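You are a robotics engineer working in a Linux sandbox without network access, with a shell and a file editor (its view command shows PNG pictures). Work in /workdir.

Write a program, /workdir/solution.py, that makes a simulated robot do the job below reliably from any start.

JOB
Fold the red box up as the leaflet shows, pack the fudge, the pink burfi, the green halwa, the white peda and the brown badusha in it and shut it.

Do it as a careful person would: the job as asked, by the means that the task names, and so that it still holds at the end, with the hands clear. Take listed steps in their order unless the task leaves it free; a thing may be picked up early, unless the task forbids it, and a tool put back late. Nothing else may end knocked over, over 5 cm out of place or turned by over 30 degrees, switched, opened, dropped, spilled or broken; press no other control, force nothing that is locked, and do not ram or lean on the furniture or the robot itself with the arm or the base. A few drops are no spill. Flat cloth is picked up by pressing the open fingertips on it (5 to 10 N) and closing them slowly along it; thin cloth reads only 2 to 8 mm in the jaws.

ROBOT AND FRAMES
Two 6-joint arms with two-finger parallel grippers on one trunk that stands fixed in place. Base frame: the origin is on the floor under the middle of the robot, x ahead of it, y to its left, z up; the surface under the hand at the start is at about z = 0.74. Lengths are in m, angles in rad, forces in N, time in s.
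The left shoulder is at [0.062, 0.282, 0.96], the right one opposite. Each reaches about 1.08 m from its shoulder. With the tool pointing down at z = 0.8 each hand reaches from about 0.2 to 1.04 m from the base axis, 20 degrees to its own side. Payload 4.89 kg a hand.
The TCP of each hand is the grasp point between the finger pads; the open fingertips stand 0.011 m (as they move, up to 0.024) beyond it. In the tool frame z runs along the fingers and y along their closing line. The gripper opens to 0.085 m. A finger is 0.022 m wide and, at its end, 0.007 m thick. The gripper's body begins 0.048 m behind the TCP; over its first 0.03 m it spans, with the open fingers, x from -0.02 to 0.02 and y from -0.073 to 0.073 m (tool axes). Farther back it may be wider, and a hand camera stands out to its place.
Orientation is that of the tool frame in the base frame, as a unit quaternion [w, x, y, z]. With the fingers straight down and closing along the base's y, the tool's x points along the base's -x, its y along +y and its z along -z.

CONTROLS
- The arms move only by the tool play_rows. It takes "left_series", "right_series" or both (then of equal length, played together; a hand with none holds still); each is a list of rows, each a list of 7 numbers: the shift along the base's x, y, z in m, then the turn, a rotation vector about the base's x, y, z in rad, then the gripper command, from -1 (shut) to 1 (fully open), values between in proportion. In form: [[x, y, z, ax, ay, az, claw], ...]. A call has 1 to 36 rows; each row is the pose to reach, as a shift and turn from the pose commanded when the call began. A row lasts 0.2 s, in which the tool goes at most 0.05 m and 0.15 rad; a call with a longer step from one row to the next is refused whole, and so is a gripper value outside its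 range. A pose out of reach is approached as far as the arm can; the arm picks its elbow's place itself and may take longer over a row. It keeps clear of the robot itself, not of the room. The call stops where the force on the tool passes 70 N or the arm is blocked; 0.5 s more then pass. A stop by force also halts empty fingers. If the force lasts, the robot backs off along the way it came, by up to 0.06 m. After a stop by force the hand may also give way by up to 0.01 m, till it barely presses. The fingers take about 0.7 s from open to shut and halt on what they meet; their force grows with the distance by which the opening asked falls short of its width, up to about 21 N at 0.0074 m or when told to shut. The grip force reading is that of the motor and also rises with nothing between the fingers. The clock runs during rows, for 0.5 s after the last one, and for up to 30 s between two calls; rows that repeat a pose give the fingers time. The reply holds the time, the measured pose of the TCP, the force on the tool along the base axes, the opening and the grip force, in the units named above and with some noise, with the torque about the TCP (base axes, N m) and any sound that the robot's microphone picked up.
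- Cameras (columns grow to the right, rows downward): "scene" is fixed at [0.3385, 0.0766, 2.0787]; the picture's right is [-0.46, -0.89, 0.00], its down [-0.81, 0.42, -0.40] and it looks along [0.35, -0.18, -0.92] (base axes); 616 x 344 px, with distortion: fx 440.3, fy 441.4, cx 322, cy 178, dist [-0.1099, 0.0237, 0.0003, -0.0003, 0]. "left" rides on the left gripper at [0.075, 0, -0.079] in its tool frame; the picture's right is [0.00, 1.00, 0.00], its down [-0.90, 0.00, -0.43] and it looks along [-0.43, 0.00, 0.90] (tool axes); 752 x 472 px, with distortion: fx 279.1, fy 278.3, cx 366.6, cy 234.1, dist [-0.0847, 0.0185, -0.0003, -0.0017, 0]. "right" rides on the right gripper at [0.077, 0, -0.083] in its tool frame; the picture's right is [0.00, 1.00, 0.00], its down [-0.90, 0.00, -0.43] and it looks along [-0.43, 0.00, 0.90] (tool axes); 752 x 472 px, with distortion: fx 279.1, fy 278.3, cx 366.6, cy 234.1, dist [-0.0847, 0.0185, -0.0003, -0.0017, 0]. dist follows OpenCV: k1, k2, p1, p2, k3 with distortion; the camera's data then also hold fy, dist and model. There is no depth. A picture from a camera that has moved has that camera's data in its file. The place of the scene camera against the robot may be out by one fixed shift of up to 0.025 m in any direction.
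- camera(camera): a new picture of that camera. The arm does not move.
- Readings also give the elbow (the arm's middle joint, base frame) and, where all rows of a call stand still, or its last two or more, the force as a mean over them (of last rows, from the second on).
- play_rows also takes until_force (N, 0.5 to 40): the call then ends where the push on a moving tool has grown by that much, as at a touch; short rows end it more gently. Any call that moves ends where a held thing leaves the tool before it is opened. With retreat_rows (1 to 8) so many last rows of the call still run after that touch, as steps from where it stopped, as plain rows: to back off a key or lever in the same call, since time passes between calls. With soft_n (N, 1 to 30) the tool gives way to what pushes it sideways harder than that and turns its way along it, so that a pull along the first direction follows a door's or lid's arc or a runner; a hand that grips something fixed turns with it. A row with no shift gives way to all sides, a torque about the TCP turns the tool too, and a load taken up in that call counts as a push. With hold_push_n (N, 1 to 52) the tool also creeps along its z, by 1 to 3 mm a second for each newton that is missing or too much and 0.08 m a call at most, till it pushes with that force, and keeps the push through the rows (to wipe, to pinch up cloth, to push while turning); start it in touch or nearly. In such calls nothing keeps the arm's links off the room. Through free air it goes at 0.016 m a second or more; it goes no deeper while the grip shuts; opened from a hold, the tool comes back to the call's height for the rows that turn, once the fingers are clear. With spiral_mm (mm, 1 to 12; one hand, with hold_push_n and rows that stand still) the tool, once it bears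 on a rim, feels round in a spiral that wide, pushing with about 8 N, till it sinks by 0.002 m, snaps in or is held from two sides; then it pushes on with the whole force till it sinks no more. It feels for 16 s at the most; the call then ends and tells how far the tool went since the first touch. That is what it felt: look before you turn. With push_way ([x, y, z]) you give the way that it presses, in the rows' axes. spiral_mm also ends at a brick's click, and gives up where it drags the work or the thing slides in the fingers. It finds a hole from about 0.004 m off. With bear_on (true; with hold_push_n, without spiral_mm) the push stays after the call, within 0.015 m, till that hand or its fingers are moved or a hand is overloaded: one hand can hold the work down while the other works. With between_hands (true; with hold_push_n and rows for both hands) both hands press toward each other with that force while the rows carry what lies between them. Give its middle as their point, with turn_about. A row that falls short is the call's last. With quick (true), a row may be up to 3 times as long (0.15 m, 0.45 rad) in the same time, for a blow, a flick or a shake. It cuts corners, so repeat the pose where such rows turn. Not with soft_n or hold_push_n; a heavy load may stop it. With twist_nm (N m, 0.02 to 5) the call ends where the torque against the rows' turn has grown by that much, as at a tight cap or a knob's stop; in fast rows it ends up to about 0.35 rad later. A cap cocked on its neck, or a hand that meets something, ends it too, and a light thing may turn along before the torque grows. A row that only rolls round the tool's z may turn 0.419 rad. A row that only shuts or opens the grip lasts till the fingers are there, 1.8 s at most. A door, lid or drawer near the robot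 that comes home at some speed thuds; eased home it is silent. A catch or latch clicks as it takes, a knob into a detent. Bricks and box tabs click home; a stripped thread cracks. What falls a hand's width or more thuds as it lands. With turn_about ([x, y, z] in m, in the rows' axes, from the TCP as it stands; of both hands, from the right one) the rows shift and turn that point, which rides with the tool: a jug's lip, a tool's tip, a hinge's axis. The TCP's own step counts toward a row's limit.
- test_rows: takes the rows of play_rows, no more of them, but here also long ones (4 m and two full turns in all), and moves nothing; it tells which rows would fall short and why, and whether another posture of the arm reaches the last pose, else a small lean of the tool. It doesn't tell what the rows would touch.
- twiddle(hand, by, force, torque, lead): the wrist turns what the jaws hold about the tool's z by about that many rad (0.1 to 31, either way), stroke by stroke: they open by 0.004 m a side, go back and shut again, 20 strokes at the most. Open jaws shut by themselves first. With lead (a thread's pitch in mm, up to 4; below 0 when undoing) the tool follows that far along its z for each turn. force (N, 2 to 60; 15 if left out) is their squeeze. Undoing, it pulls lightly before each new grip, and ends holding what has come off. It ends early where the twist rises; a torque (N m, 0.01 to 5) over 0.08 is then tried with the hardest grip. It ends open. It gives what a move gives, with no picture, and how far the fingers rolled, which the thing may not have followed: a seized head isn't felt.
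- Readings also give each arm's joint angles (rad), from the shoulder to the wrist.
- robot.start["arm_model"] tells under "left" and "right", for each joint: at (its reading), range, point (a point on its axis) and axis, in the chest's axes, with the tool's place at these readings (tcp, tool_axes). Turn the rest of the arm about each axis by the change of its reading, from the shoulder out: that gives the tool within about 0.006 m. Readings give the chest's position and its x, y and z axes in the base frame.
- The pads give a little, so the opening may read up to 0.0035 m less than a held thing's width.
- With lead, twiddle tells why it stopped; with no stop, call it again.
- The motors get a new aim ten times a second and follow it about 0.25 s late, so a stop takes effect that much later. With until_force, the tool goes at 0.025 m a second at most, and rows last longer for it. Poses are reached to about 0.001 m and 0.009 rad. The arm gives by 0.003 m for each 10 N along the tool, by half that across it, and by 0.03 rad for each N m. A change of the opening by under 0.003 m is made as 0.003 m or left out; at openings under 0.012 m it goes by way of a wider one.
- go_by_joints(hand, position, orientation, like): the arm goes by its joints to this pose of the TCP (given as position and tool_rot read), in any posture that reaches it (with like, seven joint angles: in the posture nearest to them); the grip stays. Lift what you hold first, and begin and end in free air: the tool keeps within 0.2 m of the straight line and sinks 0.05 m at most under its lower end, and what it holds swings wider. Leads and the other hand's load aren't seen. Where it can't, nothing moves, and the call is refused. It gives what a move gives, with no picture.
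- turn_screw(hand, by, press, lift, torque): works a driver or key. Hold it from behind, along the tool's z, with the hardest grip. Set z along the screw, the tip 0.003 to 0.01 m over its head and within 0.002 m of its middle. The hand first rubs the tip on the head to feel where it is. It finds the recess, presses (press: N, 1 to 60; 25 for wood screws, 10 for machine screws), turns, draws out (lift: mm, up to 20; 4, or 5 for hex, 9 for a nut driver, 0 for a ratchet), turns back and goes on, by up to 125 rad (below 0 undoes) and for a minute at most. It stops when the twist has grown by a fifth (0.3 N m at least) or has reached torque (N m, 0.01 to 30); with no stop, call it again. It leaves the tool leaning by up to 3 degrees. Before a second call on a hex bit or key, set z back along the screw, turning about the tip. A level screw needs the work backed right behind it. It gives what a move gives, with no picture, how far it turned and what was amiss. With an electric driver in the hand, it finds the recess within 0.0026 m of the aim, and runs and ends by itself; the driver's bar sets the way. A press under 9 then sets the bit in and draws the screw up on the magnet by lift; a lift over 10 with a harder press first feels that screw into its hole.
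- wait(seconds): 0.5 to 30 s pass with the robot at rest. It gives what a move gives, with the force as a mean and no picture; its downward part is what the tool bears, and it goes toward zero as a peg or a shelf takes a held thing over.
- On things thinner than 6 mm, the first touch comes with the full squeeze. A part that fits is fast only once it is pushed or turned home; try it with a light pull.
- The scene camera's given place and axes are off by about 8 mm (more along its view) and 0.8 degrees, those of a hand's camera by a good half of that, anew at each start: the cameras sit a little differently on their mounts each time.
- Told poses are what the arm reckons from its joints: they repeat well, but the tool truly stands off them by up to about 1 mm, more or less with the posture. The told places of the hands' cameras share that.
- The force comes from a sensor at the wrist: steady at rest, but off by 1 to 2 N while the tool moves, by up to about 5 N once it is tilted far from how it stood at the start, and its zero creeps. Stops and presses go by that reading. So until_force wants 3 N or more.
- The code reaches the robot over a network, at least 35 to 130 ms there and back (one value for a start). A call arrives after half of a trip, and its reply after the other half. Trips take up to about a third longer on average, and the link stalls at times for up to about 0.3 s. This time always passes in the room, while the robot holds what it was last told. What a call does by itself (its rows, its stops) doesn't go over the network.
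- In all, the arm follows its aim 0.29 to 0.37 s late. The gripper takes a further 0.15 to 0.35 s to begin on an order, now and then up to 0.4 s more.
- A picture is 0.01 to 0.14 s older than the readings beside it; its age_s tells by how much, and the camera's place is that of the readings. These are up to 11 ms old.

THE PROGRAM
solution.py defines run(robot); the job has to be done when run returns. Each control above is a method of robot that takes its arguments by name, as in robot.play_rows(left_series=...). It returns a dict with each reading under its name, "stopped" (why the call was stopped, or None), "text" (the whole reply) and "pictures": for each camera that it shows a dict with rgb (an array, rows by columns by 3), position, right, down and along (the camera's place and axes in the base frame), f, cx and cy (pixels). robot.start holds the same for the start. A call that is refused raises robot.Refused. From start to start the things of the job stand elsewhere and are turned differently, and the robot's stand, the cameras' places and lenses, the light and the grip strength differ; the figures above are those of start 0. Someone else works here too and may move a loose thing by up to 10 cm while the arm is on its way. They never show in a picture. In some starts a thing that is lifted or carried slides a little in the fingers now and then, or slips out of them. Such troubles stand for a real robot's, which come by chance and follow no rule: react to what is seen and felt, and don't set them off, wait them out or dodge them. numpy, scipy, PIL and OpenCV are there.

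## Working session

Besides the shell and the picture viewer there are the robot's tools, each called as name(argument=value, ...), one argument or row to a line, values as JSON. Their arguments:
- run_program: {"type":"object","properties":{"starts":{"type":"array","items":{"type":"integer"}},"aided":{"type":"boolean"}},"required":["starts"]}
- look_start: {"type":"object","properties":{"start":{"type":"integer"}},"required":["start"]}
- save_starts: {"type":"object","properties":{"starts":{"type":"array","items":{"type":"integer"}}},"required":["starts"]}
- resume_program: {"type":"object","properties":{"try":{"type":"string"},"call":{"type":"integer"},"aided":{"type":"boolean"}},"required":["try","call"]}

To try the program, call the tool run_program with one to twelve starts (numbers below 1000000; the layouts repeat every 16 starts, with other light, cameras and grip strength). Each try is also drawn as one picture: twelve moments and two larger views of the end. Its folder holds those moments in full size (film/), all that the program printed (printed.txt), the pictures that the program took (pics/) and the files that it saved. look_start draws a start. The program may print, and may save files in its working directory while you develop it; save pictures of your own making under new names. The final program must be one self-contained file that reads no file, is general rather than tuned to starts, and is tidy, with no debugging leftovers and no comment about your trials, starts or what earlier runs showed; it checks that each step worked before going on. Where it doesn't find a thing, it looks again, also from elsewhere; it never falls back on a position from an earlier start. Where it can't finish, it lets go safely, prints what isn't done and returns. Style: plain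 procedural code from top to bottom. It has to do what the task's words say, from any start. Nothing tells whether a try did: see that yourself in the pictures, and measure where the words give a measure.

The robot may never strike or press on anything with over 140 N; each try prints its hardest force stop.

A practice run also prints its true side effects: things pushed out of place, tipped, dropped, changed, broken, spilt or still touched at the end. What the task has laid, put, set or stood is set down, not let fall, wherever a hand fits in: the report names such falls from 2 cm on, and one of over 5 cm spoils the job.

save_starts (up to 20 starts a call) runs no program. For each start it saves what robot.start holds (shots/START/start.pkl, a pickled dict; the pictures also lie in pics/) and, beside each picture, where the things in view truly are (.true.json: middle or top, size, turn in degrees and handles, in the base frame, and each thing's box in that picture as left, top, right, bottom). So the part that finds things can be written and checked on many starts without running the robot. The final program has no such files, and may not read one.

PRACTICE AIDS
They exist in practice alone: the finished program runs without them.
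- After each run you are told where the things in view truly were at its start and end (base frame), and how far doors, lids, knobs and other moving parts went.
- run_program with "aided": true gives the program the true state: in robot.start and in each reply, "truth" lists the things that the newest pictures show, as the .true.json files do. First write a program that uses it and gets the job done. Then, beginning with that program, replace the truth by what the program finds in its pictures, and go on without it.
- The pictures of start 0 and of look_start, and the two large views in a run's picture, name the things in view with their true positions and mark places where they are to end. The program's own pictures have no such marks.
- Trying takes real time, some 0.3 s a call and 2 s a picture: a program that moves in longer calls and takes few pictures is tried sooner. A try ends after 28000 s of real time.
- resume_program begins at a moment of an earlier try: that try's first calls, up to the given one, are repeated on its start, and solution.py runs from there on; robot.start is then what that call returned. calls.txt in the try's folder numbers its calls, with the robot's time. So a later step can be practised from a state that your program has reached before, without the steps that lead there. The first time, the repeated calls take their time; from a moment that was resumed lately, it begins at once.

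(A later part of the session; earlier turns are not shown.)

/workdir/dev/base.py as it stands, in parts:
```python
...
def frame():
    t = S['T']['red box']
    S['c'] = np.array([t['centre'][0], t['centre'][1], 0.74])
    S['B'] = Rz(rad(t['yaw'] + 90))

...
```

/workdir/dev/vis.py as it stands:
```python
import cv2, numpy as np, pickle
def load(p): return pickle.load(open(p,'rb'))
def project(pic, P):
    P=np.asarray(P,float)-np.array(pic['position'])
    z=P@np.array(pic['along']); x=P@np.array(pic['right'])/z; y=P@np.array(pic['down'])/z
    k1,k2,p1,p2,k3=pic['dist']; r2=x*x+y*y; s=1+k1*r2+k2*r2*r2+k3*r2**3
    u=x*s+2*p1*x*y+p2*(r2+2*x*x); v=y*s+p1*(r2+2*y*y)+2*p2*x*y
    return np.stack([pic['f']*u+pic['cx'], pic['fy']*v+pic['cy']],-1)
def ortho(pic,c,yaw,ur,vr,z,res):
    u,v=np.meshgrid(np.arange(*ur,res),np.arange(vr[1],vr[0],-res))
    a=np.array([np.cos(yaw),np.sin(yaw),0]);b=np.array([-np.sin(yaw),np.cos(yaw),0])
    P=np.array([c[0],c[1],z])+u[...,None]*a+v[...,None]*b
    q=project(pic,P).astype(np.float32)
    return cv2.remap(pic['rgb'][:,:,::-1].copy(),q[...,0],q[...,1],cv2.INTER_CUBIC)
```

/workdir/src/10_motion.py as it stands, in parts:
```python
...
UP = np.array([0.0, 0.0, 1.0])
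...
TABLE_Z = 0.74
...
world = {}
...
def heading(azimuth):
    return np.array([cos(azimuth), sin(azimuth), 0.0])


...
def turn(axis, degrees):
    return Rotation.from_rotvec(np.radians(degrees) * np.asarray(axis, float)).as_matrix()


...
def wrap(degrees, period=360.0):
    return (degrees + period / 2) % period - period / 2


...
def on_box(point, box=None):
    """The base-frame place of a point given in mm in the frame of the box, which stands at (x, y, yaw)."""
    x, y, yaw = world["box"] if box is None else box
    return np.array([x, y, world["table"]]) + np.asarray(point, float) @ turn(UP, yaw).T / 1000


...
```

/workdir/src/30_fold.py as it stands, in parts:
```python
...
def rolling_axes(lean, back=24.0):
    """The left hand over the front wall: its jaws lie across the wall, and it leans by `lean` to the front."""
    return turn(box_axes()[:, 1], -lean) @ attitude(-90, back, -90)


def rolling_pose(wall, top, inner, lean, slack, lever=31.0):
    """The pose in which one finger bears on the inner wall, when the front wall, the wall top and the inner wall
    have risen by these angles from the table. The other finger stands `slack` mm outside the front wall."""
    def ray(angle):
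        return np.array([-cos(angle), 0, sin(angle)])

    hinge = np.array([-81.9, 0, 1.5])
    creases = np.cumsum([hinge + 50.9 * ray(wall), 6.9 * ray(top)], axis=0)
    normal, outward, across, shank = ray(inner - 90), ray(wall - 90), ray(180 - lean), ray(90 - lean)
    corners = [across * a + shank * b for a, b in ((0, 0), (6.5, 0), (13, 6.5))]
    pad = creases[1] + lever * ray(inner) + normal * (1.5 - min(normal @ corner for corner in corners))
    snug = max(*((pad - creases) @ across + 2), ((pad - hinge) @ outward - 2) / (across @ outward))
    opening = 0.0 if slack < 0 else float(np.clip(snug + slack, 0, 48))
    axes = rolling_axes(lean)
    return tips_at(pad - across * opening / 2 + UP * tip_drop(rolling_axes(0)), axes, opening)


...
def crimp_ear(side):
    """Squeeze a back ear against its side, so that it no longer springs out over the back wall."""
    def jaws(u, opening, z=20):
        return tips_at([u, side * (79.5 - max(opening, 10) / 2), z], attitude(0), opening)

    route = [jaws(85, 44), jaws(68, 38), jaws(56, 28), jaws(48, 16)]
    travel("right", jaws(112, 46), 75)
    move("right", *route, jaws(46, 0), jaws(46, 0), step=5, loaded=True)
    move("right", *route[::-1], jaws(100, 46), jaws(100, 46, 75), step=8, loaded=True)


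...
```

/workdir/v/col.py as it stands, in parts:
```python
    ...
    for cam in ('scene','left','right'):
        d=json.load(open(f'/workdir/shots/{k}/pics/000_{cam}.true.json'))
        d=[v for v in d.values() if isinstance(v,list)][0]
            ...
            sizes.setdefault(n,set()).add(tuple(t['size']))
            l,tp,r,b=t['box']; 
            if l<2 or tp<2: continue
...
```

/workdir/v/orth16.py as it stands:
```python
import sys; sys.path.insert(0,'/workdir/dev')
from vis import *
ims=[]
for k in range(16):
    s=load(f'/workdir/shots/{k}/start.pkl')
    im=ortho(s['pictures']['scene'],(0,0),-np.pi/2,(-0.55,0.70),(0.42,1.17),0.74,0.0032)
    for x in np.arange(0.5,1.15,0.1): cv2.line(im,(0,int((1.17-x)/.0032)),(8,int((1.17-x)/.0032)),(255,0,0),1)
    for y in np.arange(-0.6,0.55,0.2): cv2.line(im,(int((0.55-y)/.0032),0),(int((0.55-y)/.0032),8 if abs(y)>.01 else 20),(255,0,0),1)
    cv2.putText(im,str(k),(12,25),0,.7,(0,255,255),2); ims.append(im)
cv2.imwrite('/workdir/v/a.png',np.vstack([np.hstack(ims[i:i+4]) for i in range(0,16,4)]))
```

View /workdir/v/scenes0.png

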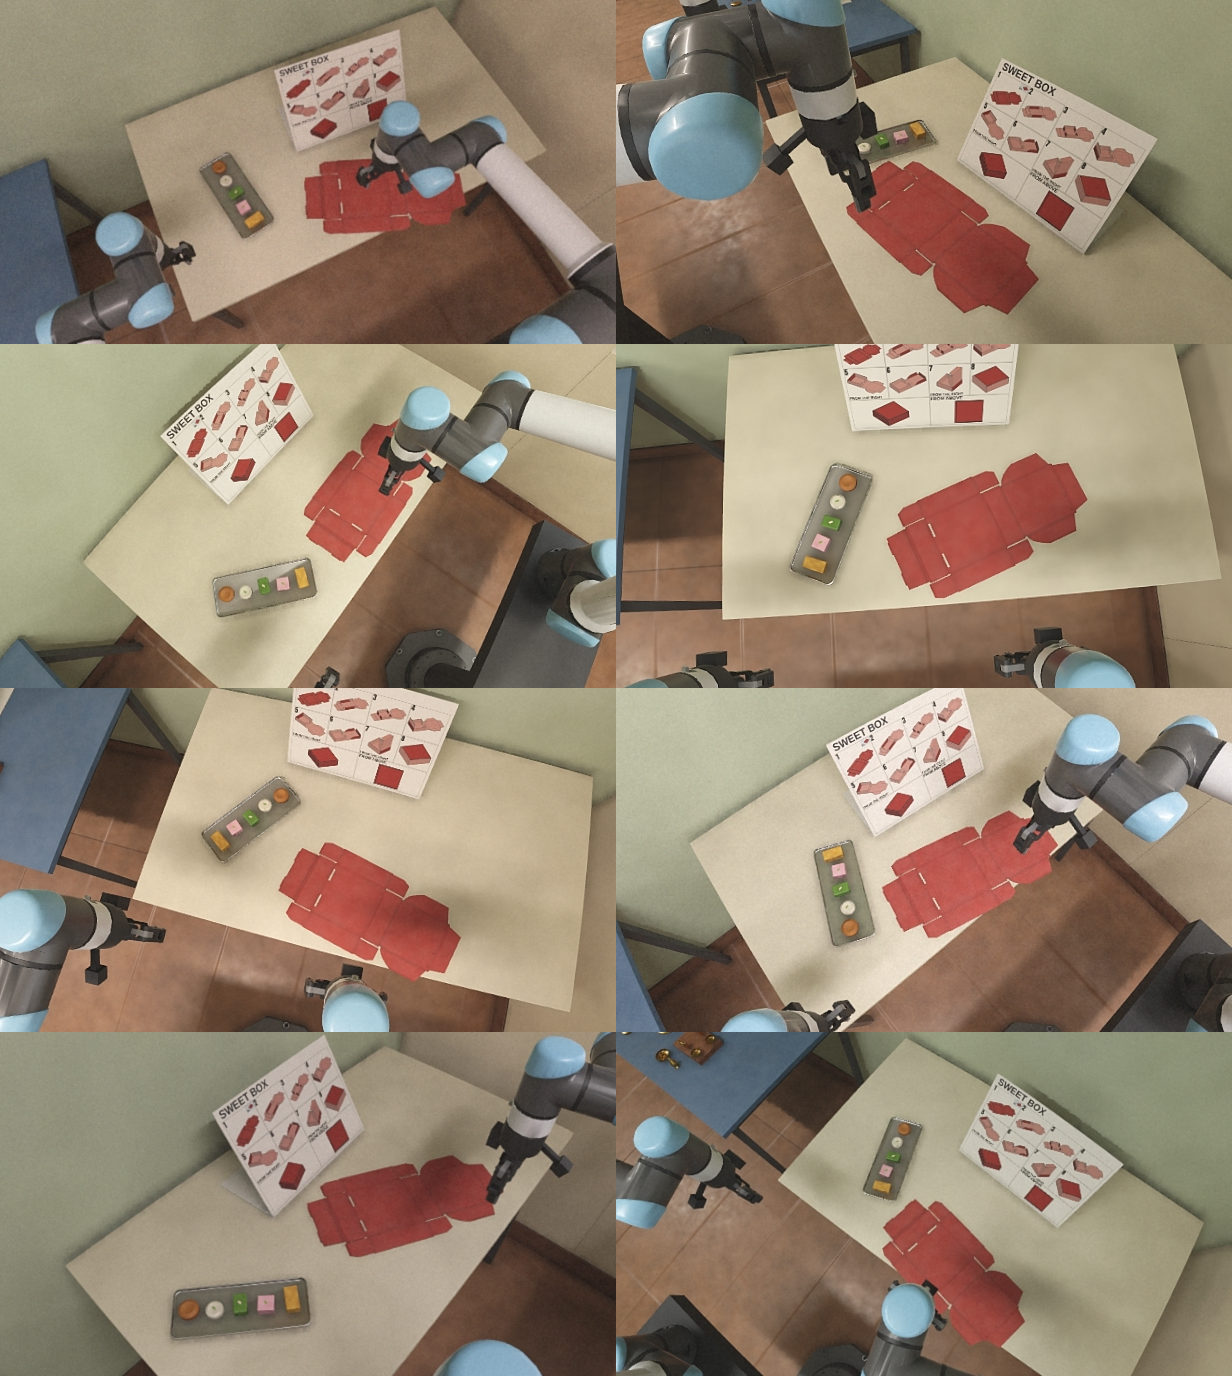

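```bash
cd /workdir && sed -i "s/            l,tp,r,b=t\['box'\]; /            if 'box' not in t: continue\n            l,tp,r,b=t['box']/" v/col.py && python3 v/col.py && python3 v/orth16.py
```

```text
['time_s', 'things']
table 48 G, ln R/G, ln B/G: 5% [161.35   0.    -0.19] 50% [185.     0.05  -0.16] 95% [205.    0.1  -0.1]
red 47 G, ln R/G, ln B/G: 5% [0.35 0.72 0.01] 50% [0.4  0.73 0.03] 95% [0.44 0.77 0.05]
fudge 46 G, ln R/G, ln B/G: 5% [ 0.64  0.18 -0.67] 50% [ 0.77  0.22 -0.61] 95% [ 0.87  0.27 -0.46]
pink burfi 46 G, ln R/G, ln B/G: 5% [0.72 0.15 0.09] 50% [0.87 0.18 0.13] 95% [0.95 0.22 0.16]
green halwa 43 G, ln R/G, ln B/G: 5% [ 0.63 -0.34 -0.64] 50% [ 0.69 -0.3  -0.61] 95% [ 0.75 -0.25 -0.52]
white peda 44 G, ln R/G, ln B/G: 5% [ 0.9  -0.03 -0.02] 50% [ 1.05 -0.01  0.01] 95% [1.13 0.02 0.03]
brown badusha 43 G, ln R/G, ln B/G: 5% [ 0.47  0.34 -0.48] 50% [ 0.59  0.36 -0.45] 95% [ 0.63  0.4  -0.33]
{'fudge': {(0.056, 0.03, 0.022)}, 'pink burfi': {(0.036, 0.036, 0.02)}, 'green halwa': {(0.046, 0.03, 0.021)}, 'white peda': {(0.039, 0.039, 0.018)}, 'brown badusha': {(0.046, 0.046, 0.021)}, 'steel sweet tray': {(0.12, 0.3, 0.01)}}
{0: [0.0001, -0.0, 0.96], 1: [0.0, 0.0001, 0.9599], 5: [-0.0001, -0.0002, 0.9599], 9: [0.0001, -0.0, 0.9599]}
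```

View /workdir/v/a.png

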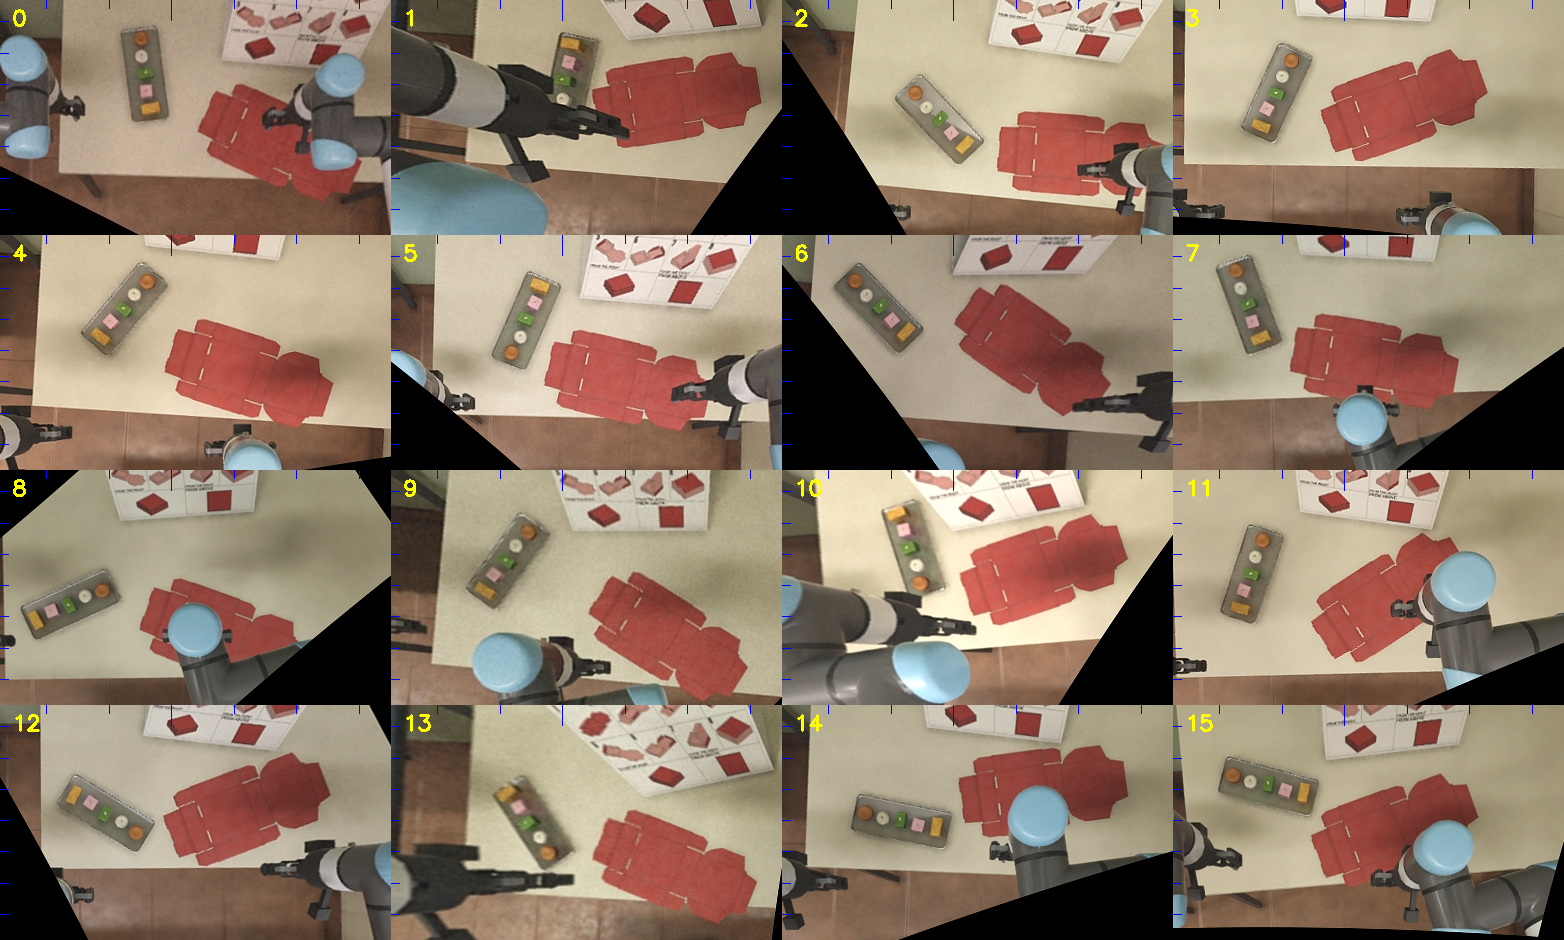

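```bash
cd /workdir && for r in 017 018 027 029 031 038 039 040; do echo $r $(ls runs/${r}_start3 | grep pkl | tr '\n' ' '); done; cat dev/sheet.py; python3 - <<'E'
import pickle,glob,cv2,numpy as np
for r in ('017','018','027','029','031','038','039'):
    for f in sorted(glob.glob(f'runs/{r}_start3/c*.pkl')):
        d=pickle.load(open(f,'rb')); p=d['pic']
        print(r,f[-8:-4],p['rgb'].shape[0],np.round(p['position'],2),d['by'][:2],end=' | ')
    print()
print({k:(v if k!='rgb' else 0) for k,v in p.items()})
E
```

```text
017 c008.pkl c040.pkl c041.pkl
018 c032.pkl c059.pkl
027 c016.pkl c021.pkl c032.pkl c039.pkl c043.pkl
029 c001.pkl c005.pkl c007.pkl c009.pkl c010.pkl c014.pkl c016.pkl c018.pkl c021.pkl
031 c001.pkl c017.pkl c022.pkl c033.pkl c038.pkl
038 c001.pkl c009.pkl c011.pkl c014.pkl c023.pkl c030.pkl c031.pkl c036.pkl c037.pkl c042.pkl c043.pkl c045.pkl c046.pkl c048.pkl c049.pkl c052.pkl c053.pkl c055.pkl c057.pkl c059.pkl c061.pkl c063.pkl c065.pkl c067.pkl c069.pkl c070.pkl c072.pkl c073.pkl c075.pkl c076.pkl c078.pkl c079.pkl c080.pkl
039 c001.pkl c007.pkl c008.pkl c013.pkl c014.pkl c018.pkl c019.pkl c024.pkl c025.pkl c027.pkl c028.pkl c030.pkl c031.pkl c034.pkl c035.pkl c037.pkl c039.pkl c041.pkl c043.pkl c045.pkl c047.pkl c049.pkl c051.pkl c052.pkl c054.pkl c055.pkl c057.pkl c058.pkl c060.pkl c061.pkl c062.pkl
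040 c001.pkl c002.pkl c010.pkl c022.pkl c036.pkl c052.pkl c074.pkl
import sys,glob,pickle,cv2,numpy as np
d=sorted(glob.glob('/workdir/runs/*'))[-1] if sys.argv[1]=='-' else '/workdir/runs/'+sys.argv[1]
fs=[f'{d}/c{int(n):03d}.pkl' for n in sys.argv[2:]] or sorted(glob.glob(d+'/c*.pkl'))
ims=[]
for f in fs:
    im=pickle.load(open(f,'rb'))['pic']['rgb'][:,:,::-1].copy()
    im=cv2.resize(im,(752,472)); cv2.putText(im,f[-8:-4],(5,20),0,.7,(0,255,255),2); ims.append(im)
if len(ims)%2 and len(ims)>1: ims.append(ims[0]*0)
out=np.vstack([np.hstack(ims[i:i+2]) for i in range(0,len(ims),2)])
cv2.imwrite('/workdir/v/a.png',out)
017 c008 472 [ 0.75 -0.23  1.07] ['see'] | 017 c040 472 [ 0.83 -0.25  0.93] ['see'] | 017 c041 472 [ 0.69 -0.1   0.82] ['see'] | 
018 c032 472 [ 0.83 -0.25  0.93] ['see'] | 018 c059 472 [ 0.76 -0.23  1.07] ['see'] | 
027 c016 472 [ 0.82 -0.35  0.85] ['see'] | 027 c021 472 [ 0.66 -0.01  0.85] ['see'] | 027 c032 472 [ 0.67 -0.11  0.85] ['see'] | 027 c039 472 [ 0.67 -0.13  0.84] ['see'] | 027 c043 472 [ 0.67 -0.13  0.83] ['see'] | 
029 c001 472 [ 0.67 -0.13  0.83] ['see'] | 029 c005 472 [ 0.66 -0.13  0.82] ['see'] | 029 c007 472 [ 0.81 -0.36  0.93] ['see'] | 029 c009 472 [ 0.85 -0.23  0.86] ['see'] | 029 c010 344 [ 0.65 -0.04  1.81] ['see'] | 029 c014 472 [ 0.85 -0.23  0.85] ['see'] | 029 c016 472 [ 0.85 -0.23  0.85] ['see'] | 029 c018 472 [ 0.85 -0.23  0.85] ['see'] | 029 c021 472 [ 0.85 -0.23  0.9 ] ['see'] | 
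031 c001 472 [0.66 0.03 0.9 ] ['see'] | 031 c017 472 [ 0.64 -0.38  0.86] ['see'] | 031 c022 472 [ 0.59 -0.31  0.91] ['see'] | 031 c033 472 [ 0.9  -0.38  0.86] ['see'] | 031 c038 472 [ 0.8  -0.31  0.91] ['see'] | 
038 c001 472 [ 0.69 -0.39  0.88] ['see'] | 038 c009 472 [ 0.77 -0.45  0.92] ['see'] | 038 c011 472 [ 0.67 -0.18  0.89] ['see'] | 038 c014 472 [0.65 0.03 0.82] ['see'] | 038 c023 472 [0.65 0.03 0.9 ] ['see'] | 038 c030 472 [ 0.69 -0.09  1.  ] ['see', 'raise_back_wall'] | 038 c031 344 [ 0.65 -0.04  1.81] ['see', 'raise_back_wall'] | 038 c036 472 [ 0.69 -0.34  0.97] ['see'] | 038 c037 344 [ 0.65 -0.04  1.81] ['see'] | 038 c042 472 [ 0.77 -0.19  0.87] ['see'] | 038 c043 344 [ 0.65 -0.04  1.81] ['see'] | 038 c045 472 [ 0.67 -0.01  0.97] ['see', 'tuck_flap'] | 038 c046 344 [ 0.65 -0.04  1.81] ['see', 'tuck_flap'] | 038 c048 472 [0.67 0.   0.93] ['see', 'tuck_flap'] | 038 c049 344 [ 0.65 -0.04  1.81] ['see', 'tuck_flap'] | 038 c052 472 [ 0.77 -0.25  0.84] ['see', 'tuck_flap'] | 038 c053 344 [ 0.65 -0.04  1.81] ['see', 'tuck_flap'] | 038 c055 344 [ 0.65 -0.04  1.81] ['see', 'tuck_flap'] | 038 c057 344 [ 0.65 -0.04  1.81] ['see', 'tuck_flap'] | 038 c059 344 [ 0.65 -0.04  1.81] ['see', 'tuck_flap'] | 038 c061 344 [ 0.65 -0.04  1.81] ['see', 'tuck_flap'] | 038 c063 344 [ 0.65 -0.04  1.81] ['see', 'tuck_flap'] | 038 c065 344 [ 0.65 -0.04  1.81] ['see', 'tuck_flap'] | 038 c067 344 [ 0.65 -0.04  1.81] ['see', 'tuck_flap'] | 038 c069 472 [0.67 0.01 0.91] ['see', 'tuck_flap'] | 038 c070 344 [ 0.65 -0.04  1.81] ['see', 'tuck_flap'] | 038 c072 472 [0.67 0.01 0.87] ['see', 'tuck_flap'] | 038 c073 344 [ 0.65 -0.04  1.81] ['see', 'tuck_flap'] | 038 c075 472 [0.67 0.01 0.96] ['see', 'tuck_flap'] | 038 c076 344 [ 0.65 -0.04  1.81] ['see', 'tuck_flap'] | 038 c078 472 [ 0.76 -0.28  0.94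] ['see', 'tuck_flap'] | 038 c079 344 [ 0.65 -0.04  1.81] ['see', 'tuck_flap'] | 038 c080 344 [ 0.65 -0.04  1.81] ['see'] | 
039 c001 472 [0.65 0.03 0.82] ['see'] | 039 c007 472 [ 0.69 -0.14  1.  ] ['see', 'raise_back_wall'] | 039 c008 344 [ 0.65 -0.04  1.81] ['see', 'raise_back_wall'] | 039 c013 472 [ 0.69 -0.33  0.99] ['see'] | 039 c014 344 [ 0.65 -0.04  1.81] ['see'] | 039 c018 472 [0.65 0.03 0.9 ] ['see'] | 039 c019 472 [ 0.77 -0.45  1.  ] ['see'] | 039 c024 472 [ 0.77 -0.2   0.87] ['see'] | 039 c025 344 [ 0.65 -0.04  1.81] ['see'] | 039 c027 472 [ 0.66 -0.03  0.97] ['see', 'tuck_flap'] | 039 c028 344 [ 0.65 -0.04  1.81] ['see', 'tuck_flap'] | 039 c030 472 [ 0.66 -0.02  0.93] ['see', 'tuck_flap'] | 039 c031 344 [ 0.65 -0.04  1.81] ['see', 'tuck_flap'] | 039 c034 472 [ 0.77 -0.26  0.84] ['see', 'tuck_flap'] | 039 c035 344 [ 0.65 -0.04  1.81] ['see', 'tuck_flap'] | 039 c037 344 [ 0.65 -0.04  1.81] ['see', 'tuck_flap'] | 039 c039 344 [ 0.65 -0.04  1.81] ['see', 'tuck_flap'] | 039 c041 344 [ 0.65 -0.04  1.81] ['see', 'tuck_flap'] | 039 c043 344 [ 0.65 -0.04  1.81] ['see', 'tuck_flap'] | 039 c045 344 [ 0.65 -0.04  1.81] ['see', 'tuck_flap'] | 039 c047 344 [ 0.65 -0.04  1.81] ['see', 'tuck_flap'] | 039 c049 344 [ 0.65 -0.04  1.81] ['see', 'tuck_flap'] | 039 c051 472 [ 0.66 -0.01  0.91] ['see', 'tuck_flap'] | 039 c052 344 [ 0.65 -0.04  1.81] ['see', 'tuck_flap'] | 039 c054 472 [ 0.66 -0.01  0.88] ['see', 'tuck_flap'] | 039 c055 344 [ 0.65 -0.04  1.81] ['see', 'tuck_flap'] | 039 c057 472 [ 0.66 -0.01  0.96] ['see', 'tuck_flap'] | 039 c058 344 [ 0.65 -0.04  1.81] ['see', 'tuck_flap'] | 039 c060 472 [ 0.78 -0.29  0.94] ['see', 'tuck_flap'] | 039 c061 344 [ 0.65 -0.04  1.81] ['see', 'tuck_flap'] | 039 c062 344 [ 0.65 -0.04  1.81] ['see'] | 
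{'position': array([ 0.6457, -0.0387,  1.811 ]), 'right': array([-0.0894, -0.996 ,  0.    ]), 'down': array([-0.9784,  0.0878, -0.1869]), 'along': array([ 0.1862, -0.0167, -0.9824]), 'f': 421.9, 'cx': 322.0, 'cy': 178.0, 'fy': 423.0, 'dist': array([-0.1099,  0.0237,  0.0003, -0.0003,  0.    ]), 'model': 'radial', 'age_s': 0.036, 'rgb': 0}
```

```bash
cd /workdir && python3 - <<'E'
import pickle,cv2,numpy as np
fs=['017_start3/c008','018_start3/c059','031_start3/c001','039_start3/c019']
ims=[pickle.load(open('runs/'+f+'.pkl','rb'))['pic']['rgb'][:,:,::-1] for f in fs]
cv2.imwrite('v/a.png',np.vstack([np.hstack(ims[:2]),np.hstack(ims[2:])]))
E
```

```text
(no output)
```

View /workdir/v/a.png

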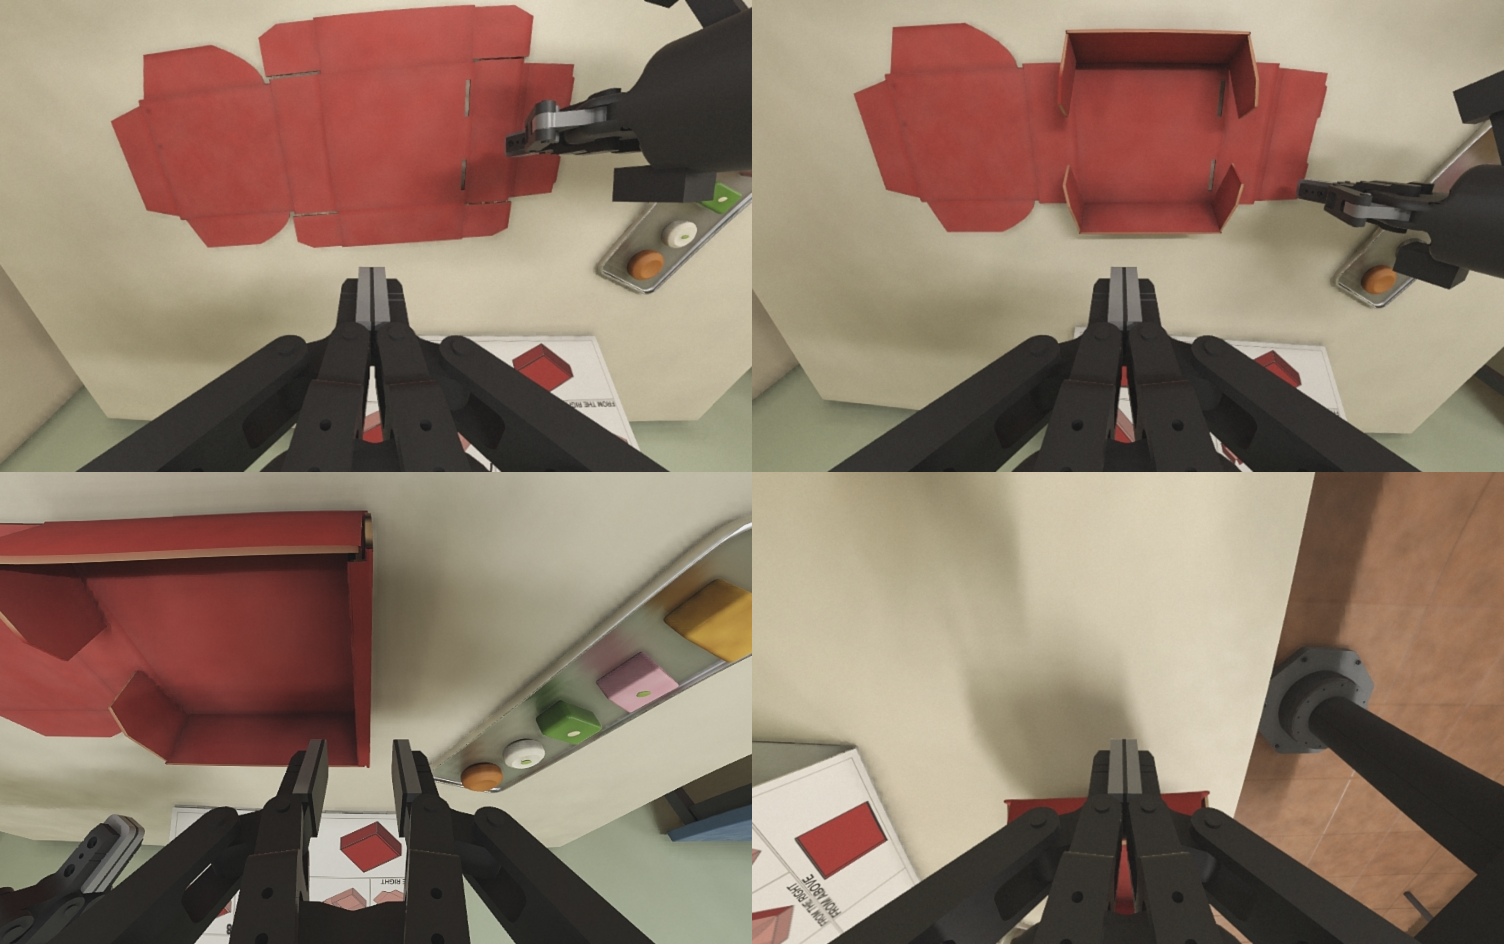

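```bash
cd /workdir
cat > src/20_see.py <<'E'


# ---------------------------------------------------------------- pictures

def digest(camera, picture):
    """A picture with its colours taken relative to the table's, which cancels the light and the camera's cast."""
    view = dict(camera=camera, place=np.array(picture["position"]),
                axes=np.column_stack([picture[key] for key in ("right", "down", "along")]),
                focal=np.array([picture["f"], picture.get("fy", picture["f"])]),
                middle=np.array([picture["cx"], picture["cy"]]), dist=picture.get("dist", np.zeros(5)))
    rgb = np.asarray(picture["rgb"], np.float32) + 1
    top = np.stack(np.meshgrid(np.arange(0.62, 0.98, 0.005), np.arange(-0.6, 0.4, 0.005), world["table"]), -1)
    colours = sample(rgb, project(view, top[:, :, 0])).reshape(-1, 3)
    colours = colours[(colours[:, 0] < 1.35 * colours[:, 1]) & (colours[:, 1] > 60)]
    if len(colours) > 100:
        world["white"][camera] = np.median(colours[colours[:, 1] >= np.median(colours[:, 1])], axis=0)
    tint = rgb / world["white"].get(camera, np.percentile(rgb, 90, axis=(0, 1))).astype(np.float32)
    smooth = cv2.GaussianBlur(tint, (0, 0), 0.8)
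    bright = smooth[..., 1]
    warm, blue = np.log(smooth[..., 0] / bright), np.log(smooth[..., 2] / bright)
    red = (warm > 0.5) & (blue > -0.2) & (smooth[..., 0] > 0.14)
    table = (np.abs(warm) < 0.12) & (blue > -0.2) & (blue < 0.08) & (bright > 0.4)
    view.update(tint=tint, bright=bright, warm=warm, blue=blue, redness=tint[..., 0] - tint[..., 1],
                box=red.astype(np.float32) - table)
    return view


def take(*cameras):
    return [digest(camera, world["robot"].camera(camera=camera)["pictures"][camera]) for camera in cameras]


def project(view, points, mount=None):
    """The pixels of base-frame points. `mount` (mm and degrees) is how far the camera sits off its told place."""
    mount = world["mounts"][view["camera"]] if mount is None else mount
    local = (points - view["place"]) @ view["axes"] - mount[:3] / 1000
    local = local @ Rotation.from_rotvec(np.radians(mount[3:])).as_matrix()
    x, y = np.moveaxis(local[..., :2] / np.maximum(local[..., 2:], 0.005), -1, 0)
    k1, k2, p1, p2, k3 = view["dist"]
    r2 = np.minimum(x * x + y * y, 4.0)
    scale = 1 + r2 * (k1 + r2 * (k2 + r2 * k3))
    skew = 2 * np.clip(p1 * y + p2 * x, -0.02, 0.02)
    return np.stack([x * (scale + skew) + p2 * r2, y * (scale + skew) + p1 * r2], -1) * view["focal"] + view["middle"]


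def sample(image, pixels):
    return cv2.remap(image, np.clip(pixels, -9, 9999).astype(np.float32), None, cv2.INTER_LINEAR)


def filled(outlines, size):
    mask = np.zeros(size, np.uint8)
    for outline in outlines:
        cv2.fillPoly(mask, [np.round(np.clip(outline, -4000, 4000) * 8).astype(np.int32)], 1, shift=3)
    return mask


CELL = 0.004
PLAN = np.stack(np.meshgrid(np.arange(0.3, 1.3, CELL), np.arange(-0.85, 0.7, CELL), indexing="ij"), -1)


def from_above(view, image, height=0.0):
    """An image of this view, laid out on the cells of PLAN at `height` mm over the table."""
    level = np.full((*PLAN.shape[:2], 1), world["table"] + height / 1000)
    return sample(image, project(view, np.concatenate([PLAN, level], -1)))


def stencil(outlines, half):
    """Outlines (base x, y about their thing's origin) as a mask of cells, with the origin in its middle."""
    count = int(half / CELL)
    return filled([outline[:, 1::-1] / CELL + count for outline in outlines], (2 * count + 1,) * 2).astype(np.float32)


def matches(plan, mask):
    return cv2.filter2D(plan, -1, mask, borderType=cv2.BORDER_CONSTANT)


# ---------------------------------------------------------------- the box as hinged panels

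def both_halves(*half):
    return [*half, *[(u, -v) for u, v in half[::-1]]]


SIDES = {-1: "near", 1: "far"}
ENDS = {-1: "front", 1: "back"}
WING = [(137, 72), (141, 87), (151, 100), (166, 110), (186, 114), (262, 114), (277, 72)]
EAR = [(78.5, 79.5), (137, 79.5), (137, 111), (122.5, 125.5), (78.5, 125.5)]
PANELS = {  # name: the panel it hangs on, a point of the crease, the azimuth away from the crease, the outline
    "base": (None, (0, 0), 0, both_halves((-81.9, 76.5), (81.9, 76.5))),
    "front wall": ("base", (-81.9, 0), 180, both_halves((-132.8, 77.5), (-81.9, 77.5))),
    "wall top": ("front wall", (-132.8, 0), 180, both_halves((-139.7, 73.5), (-132.8, 73.5))),
    "inner wall": ("wall top", (-139.7, 0), 180,
                   both_halves((-188.5, 25), (-191.7, 25), (-191.7, 59), (-188.5, 59), (-188.5, 73.5), (-139.7, 73.5))),
    "back wall": ("base", (81.9, 0), 0, both_halves((81.9, 76), (133, 76))),
    "lid": ("back wall", (133, 0), 0, both_halves((133, 72), (285, 72))),
    "flap": ("lid", (285, 0), 0, both_halves((285, 66), (327.5, 55))),
    **{f"{name} wing": ("lid", (0, 72 * side), 90 * side, [(u, v * side) for u, v in WING])
       for side, name in SIDES.items()},
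    **{f"{name} side": ("base", (0, 76.5 * side), 90 * side,
                        [(u, v * side) for u, v in ((-78.5, 76.5), (78.5, 76.5), (78.5, 127.5), (-78.5, 127.5))])
       for side, name in SIDES.items()},
    **{f"{name} {place} ear": (f"{name} side", (78.5 * end, 0), 90 - 90 * end, [(u * end, v * side) for u, v in EAR])
       for side, name in SIDES.items() for end, place in ENDS.items()},
}


def rim_marks(outline, pitch=5.0):
    """Points along an outline, on the card's middle plane, and the outline's direction at each."""
    corners = np.array([(u, v, 1.5) for u, v in outline])
    points, ways = [], []
    for start, end in zip(corners, np.roll(corners, -1, axis=0)):
        length = np.linalg.norm(end - start)
        count = int(np.ceil(length / pitch))
        points += [start + (end - start) * part for part in (np.arange(count) + 0.5) / count]
        ways += [(end - start) / length] * count
    return np.array(points), np.array(ways)


RIMS = {name: rim_marks(panel[3]) for name, panel in PANELS.items()}
CORNERS = {name: np.array([(u, v, 1.5) for u, v in panel[3]]) for name, panel in PANELS.items()}


def panel_frames(box, bends):
    """For each panel the axes and the origin that take its flat points (mm) into the base frame."""
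    frames = {}
    for name, (parent, crease, out, _) in PANELS.items():
        if parent is None:
            frames[name] = turn(UP, box[2]), on_box([0, 0, 0], box)
            continue
        axes, origin = frames[parent]
        bent, crease = axes @ turn(heading(out - 90), bends[name]), np.array([*crease, 1.5]) / 1000
        frames[name] = bent, origin + (axes - bent) @ crease
    return frames


def on_face(frame, points, eye):
    """Flat points of a panel in the base frame, on the face of the card that is turned to `eye`."""
    axes, origin = frame
    return origin + (points + UP * 1.5 * np.sign((eye - origin) @ axes[:, 2] - 0.0015)) @ axes.T / 1000


def silhouette(view, frames):
    outlines = [project(view, on_face(frames[name], CORNERS[name], view["place"])) for name in PANELS]
    return filled(outlines, view["box"].shape)


def cover(views, box, bends):
    """The red pixels, less the table's, that the box would cover."""
    frames = panel_frames(box, bends)
    return sum(cv2.sumElems(cv2.copyTo(view["box"], silhouette(view, frames)))[0] for view in views)


def search_box(views, box, yaws, reach):
    """The pose, within `reach` of `box` and turned by one of `yaws`, at which the box covers most red."""
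    plans = [from_above(view, view["box"]) for view in views]
    near = np.hypot(*np.moveaxis(PLAN - box[:2], -1, 0)) < reach
    best = (-np.inf, box)
    for yaw in box[2] + np.asarray(yaws):
        frames, total = panel_frames((*box[:2], yaw), world["bends"]), 0
        for view, plan in zip(views, plans):
            eye, shadows = view["place"], []
            for name in PANELS:
                points = on_face(frames[name], CORNERS[name], eye) - eye
                stretch = np.clip((world["table"] - eye[2]) / np.minimum(points[:, 2:], -1e-3), 0, 3)
                shadows.append((eye + points * stretch)[:, :2] - box[:2])
            total = total + matches(plan, stencil(shadows, 0.4))
        cell = np.unravel_index(np.argmax(np.where(near, total, -np.inf)), near.shape)
        best = max(best, (total[cell], (*PLAN[cell], wrap(yaw))))
    return best[1]


def search_bends(views, box, bends, names):
    """Try each of the named creases at all angles, and keep the one that covers most red."""
    bends = dict(bends)
    for name in names:
        angles = np.append(bends[name], np.arange(-10.0 if "ear" in name else 0.0, 121, 6))
        scores = [cover(views, box, {**bends, name: angle}) - 3 * abs(angle - bends[name]) for angle in angles]
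        bends[name] = angles[np.argmax(scores)]
    return bends


def edge_marks(view, frames, reach):
    """For the rim points on the box's silhouette: where, within `reach` pixels across the rim, the red ends."""
    mask = silhouette(view, frames)
    points, ahead = (np.concatenate([on_face(frames[name], RIMS[name][0] + RIMS[name][1] * step, view["place"])
                                     for name in PANELS]) for step in (0, 1))
    pixels = project(view, points)
    along = project(view, ahead) - pixels
    outward = along[:, ::-1] * [1, -1] / (np.linalg.norm(along, axis=1, keepdims=True) + 1e-9)

    def across(image, steps):
        return sample(image, pixels[:, None] + outward[:, None] * np.asarray(steps, float)[None, :, None])

    outward *= np.where(across(mask, [2.5]) > 0, -1, 1)
    clear = (across(mask, [-3, -1.5, 2, 4, 6]) == [1, 1, 0, 0, 0]).all(axis=1)
    steps = np.arange(-reach - 4, reach + 4.1, 0.5)
    kind, redness, bright = (across(view[key], steps) for key in ("box", "redness", "bright"))
    drop = redness[:, 6:-10] - redness[:, 10:-6]
    fits = (kind[:, 3:-13] > 0.5) & (kind[:, 14:-2] < 0.5) & (np.minimum(bright[:, 13:-3], bright[:, 16:]) > 0.33)
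    peak = np.argmax(drop * fits * (1 - 0.3 * np.abs(steps[8:-8]) / reach), axis=1)
    rows = np.arange(len(peak))
    around = np.clip(peak[:, None] + np.arange(-3, 4), 0, drop.shape[1] - 1)
    weights = np.maximum(drop[rows[:, None], around] - 0.4 * drop[rows, peak, None], 1e-6)
    offset = (weights * steps[8:-8][around]).sum(axis=1) / weights.sum(axis=1)
    keep = np.flatnonzero(clear & fits[rows, peak] & (drop[rows, peak] > 0.06))
    return keep, outward[keep], (pixels + outward * offset[:, None])[keep]


def fit_box(views, box, bends, free=(), calibrate=()):
    """Fit the box's pose, the `free` creases and the mounts of the cameras in `calibrate` to the red edges.

    Returns the pose, the creases' angles and the count of edge points that agree with them.
    """
    def unpack(values):
        mounts = dict(zip(calibrate, values[3 + len(free):].reshape(-1, 6)))
        return (*values[:2] / 1000, values[2]), {**bends, **dict(zip(free, values[3:]))}, {**world["mounts"], **mounts}

    def misses(values):
        pose, angles, mounts = unpack(values)
        frames, gaps = panel_frames(pose, angles), []
        for view, (keep, outward, found) in zip(views, marks):
            points = np.concatenate([on_face(frames[name], RIMS[name][0], view["place"]) for name in PANELS])[keep]
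            gap = ((project(view, points, mounts[view["camera"]]) - found) * outward).sum(axis=1) / (reach / 8)
            gaps.append(np.sign(gap) * np.sqrt(np.log1p(gap ** 2)))
        return np.concatenate([*gaps, (values - expected) / spread])

    expected = np.array([box[0] * 1000, box[1] * 1000, box[2], *[bends[name] for name in free], *[0] * 6 * len(calibrate)])
    spread = np.array([8, 8, 3, *[8] * len(free), *[1, 1, 1, 0.12, 0.12, 0.12] * len(calibrate)])
    values = np.concatenate([expected[:3 + len(free)], *[world["mounts"][camera] for camera in calibrate]])
    for reach in (14, 8, 4):
        frames = panel_frames(*unpack(values)[:2])
        marks = [edge_marks(view, frames, reach) for view in views]
        fit = least_squares(misses, values, x_scale=spread, max_nfev=12, ftol=1e-4)
        values, world["mounts"] = fit.x, unpack(fit.x)[2]
    return *unpack(values)[:2], int((np.abs(fit.fun[:-len(values)]) < 1.3).sum())
E
cat > dev/lib.py <<'E'
import glob, pickle, json, time, sys
exec(''.join(open(f).read() for f in sorted(glob.glob('/workdir/src/*.py'))))
np.set_printoptions(suppress=True, precision=2, linewidth=220)
def load(p): return pickle.load(open(p, 'rb'))
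def reset():
    world.clear(); world.update(table=TABLE_Z, white={}, mounts={c: np.zeros(6) for c in ('left', 'right', 'scene')}, bends={n: 0.0 for n in PANELS}, heard='')
def shot_truth(k):
    T = {}
    for cam in ('scene', 'left', 'right'):
        for t in json.load(open(f'/workdir/shots/{k}/pics/000_{cam}.true.json'))['things']: T[t['name']] = t
    return T
def pose_of(t): return (t['centre'][0], t['centre'][1], wrap(t['yaw'] + 90))
def overlay(view, box, bends, scale=1, marks=True):
    im = np.clip(view['tint'][:, :, ::-1] * 200, 0, 255).astype(np.uint8)
    im = cv2.resize(im, None, fx=scale, fy=scale, interpolation=cv2.INTER_CUBIC)
    fr = panel_frames(box, bends)
    for n in PANELS:
        for p in project(view, on_face(fr[n], RIMS[n][0], view['place'])):
            if np.abs(p).max() < 3000: cv2.circle(im, tuple(((p + .5) * scale - .5).round().astype(int).tolist()), 0 if scale < 2 else 1, (255, 255, 0), -1)
    if marks:
        for p in edge_marks(view, fr, 4)[2]: cv2.circle(im, tuple(((p + .5) * scale - .5).round().astype(int).tolist()), 1, (255, 0, 0), -1)
    return im
E
cat > v/t1.py <<'E'
exec(open('/workdir/dev/lib.py').read())
for k in range(16):
    reset(); s = load(f'/workdir/shots/{k}/start.pkl'); T = shot_truth(k); t0 = time.time()
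    views = [digest(c, s['pictures'][c]) for c in ('left', 'right', 'scene')]
    b = search_box(views, (0.75, -0.15, 0), np.arange(0, 360, 6), 0.6); t1 = time.time()
    b2, _, n = fit_box(views, b, world['bends'], calibrate=('left', 'right', 'scene'))
    tb = pose_of(T['red box'])
    print(k, (np.array(b) - tb) * [1000, 1000, 1], (np.array(b2) - tb) * [1000, 1000, 1], n, world['mounts']['right'], '%.1f %.1f' % (t1 - t0, time.time() - t1))
reset(); d = load('/workdir/runs/017_start3/c008.pkl'); v = digest('right', d['pic'])
b, _, n = fit_box([v], d['box'], world['bends'], calibrate=('right',)); print(b, d['box'], n, world['mounts']['right'])
cv2.imwrite('/workdir/v/a.png', overlay(v, b, world['bends'], 3)[:780, 300:1800])
E
python3 v/t1.py
```

```text
0 [-2.  0. -1.] [ 3.04  0.74 -0.77] 610 [ 0.67  2.95 -0.36 -0.6   0.43  0.32] 0.9 0.3
1 [ 5. -3.  2.] [-4.17 -4.69 -0.58] 713 [-3.82 -3.66  6.1   0.32 -0.28  0.26] 0.9 0.4
2 [-5. -2. -1.] [-2.56  4.51  0.19] 681 [-0.91 -0.45  2.38 -0.57  0.49 -0.12] 0.9 0.3
3 [ 8.  2. -2.] [ 0.42  0.68 -0.14] 673 [-1.26  1.44  1.2  -0.02 -0.11  0.06] 0.9 0.3
4 [-1. -8.  0.] [-4.18 -2.17  0.14] 714 [-1.57  1.56  3.12 -0.29  0.13  0.05] 0.9 0.4
5 [4. 5. 2.] [3.08 2.57 0.29] 673 [-0.2  -1.47 -1.1   0.19  0.02 -0.12] 0.9 0.4
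6 [ -1. -11.  -2.] [ 1.44 -4.33 -0.19] 604 [-3.29  1.21 -1.26  0.13  0.05  0.6 ] 0.9 0.3
7 [-7. -1. -2.] [-1.71  0.81  0.16] 626 [-1.99 -0.67 -2.8  -0.01  0.    0.08] 0.9 0.3
8 [-4.  4.  1.] [-0.57  5.13 -0.35] 563 [ 1.06  3.73 -0.69 -0.78  0.42  0.4 ] 0.9 0.4
9 [ 1.  4. -4.] [ 2.92  0.33 -0.44] 653 [ 0.35  0.02 -6.54 -0.29 -0.    0.07] 0.8 0.3
10 [ 6. -1.  0.] [ 0.53 -2.2  -0.26] 645 [-3.17 -0.25  3.85  0.26 -0.06 -0.28] 0.8 0.4
11 [ 4. -2. -3.] [-2.61  1.11 -0.05] 717 [ 1.68  1.16  4.65 -0.03  0.12  0.12] 0.9 0.3
12 [ 1. -1. -2.] [-0.39  1.95  0.44] 761 [-3.26 -2.99 -0.6  -0.13  0.17 -0.46] 0.9 0.3
13 [-8. -2. -2.] [ 1.24  1.33 -0.18] 640 [ 2.12 -0.82 -4.47 -0.    0.39  0.  ] 0.9 0.3
14 [ 1.  1. -2.] [ 0.11  2.32 -0.41] 623 [ 1.11  1.06 -2.49 -0.19  0.19  0.2 ] 0.9 0.4
15 [ 5.  2. -2.] [-0.13  0.56 -0.35] 634 [-3.64  1.1   3.09  0.11 -0.11  0.24] 0.9 0.3
(np.float64(0.788074216376709), np.float64(-0.1916071806346952), np.float64(-85.5571596727132)) (0.785, -0.2, -90) 261 [-0.13 -0.01 -0.1  -0.02  0.1   0.06]
```

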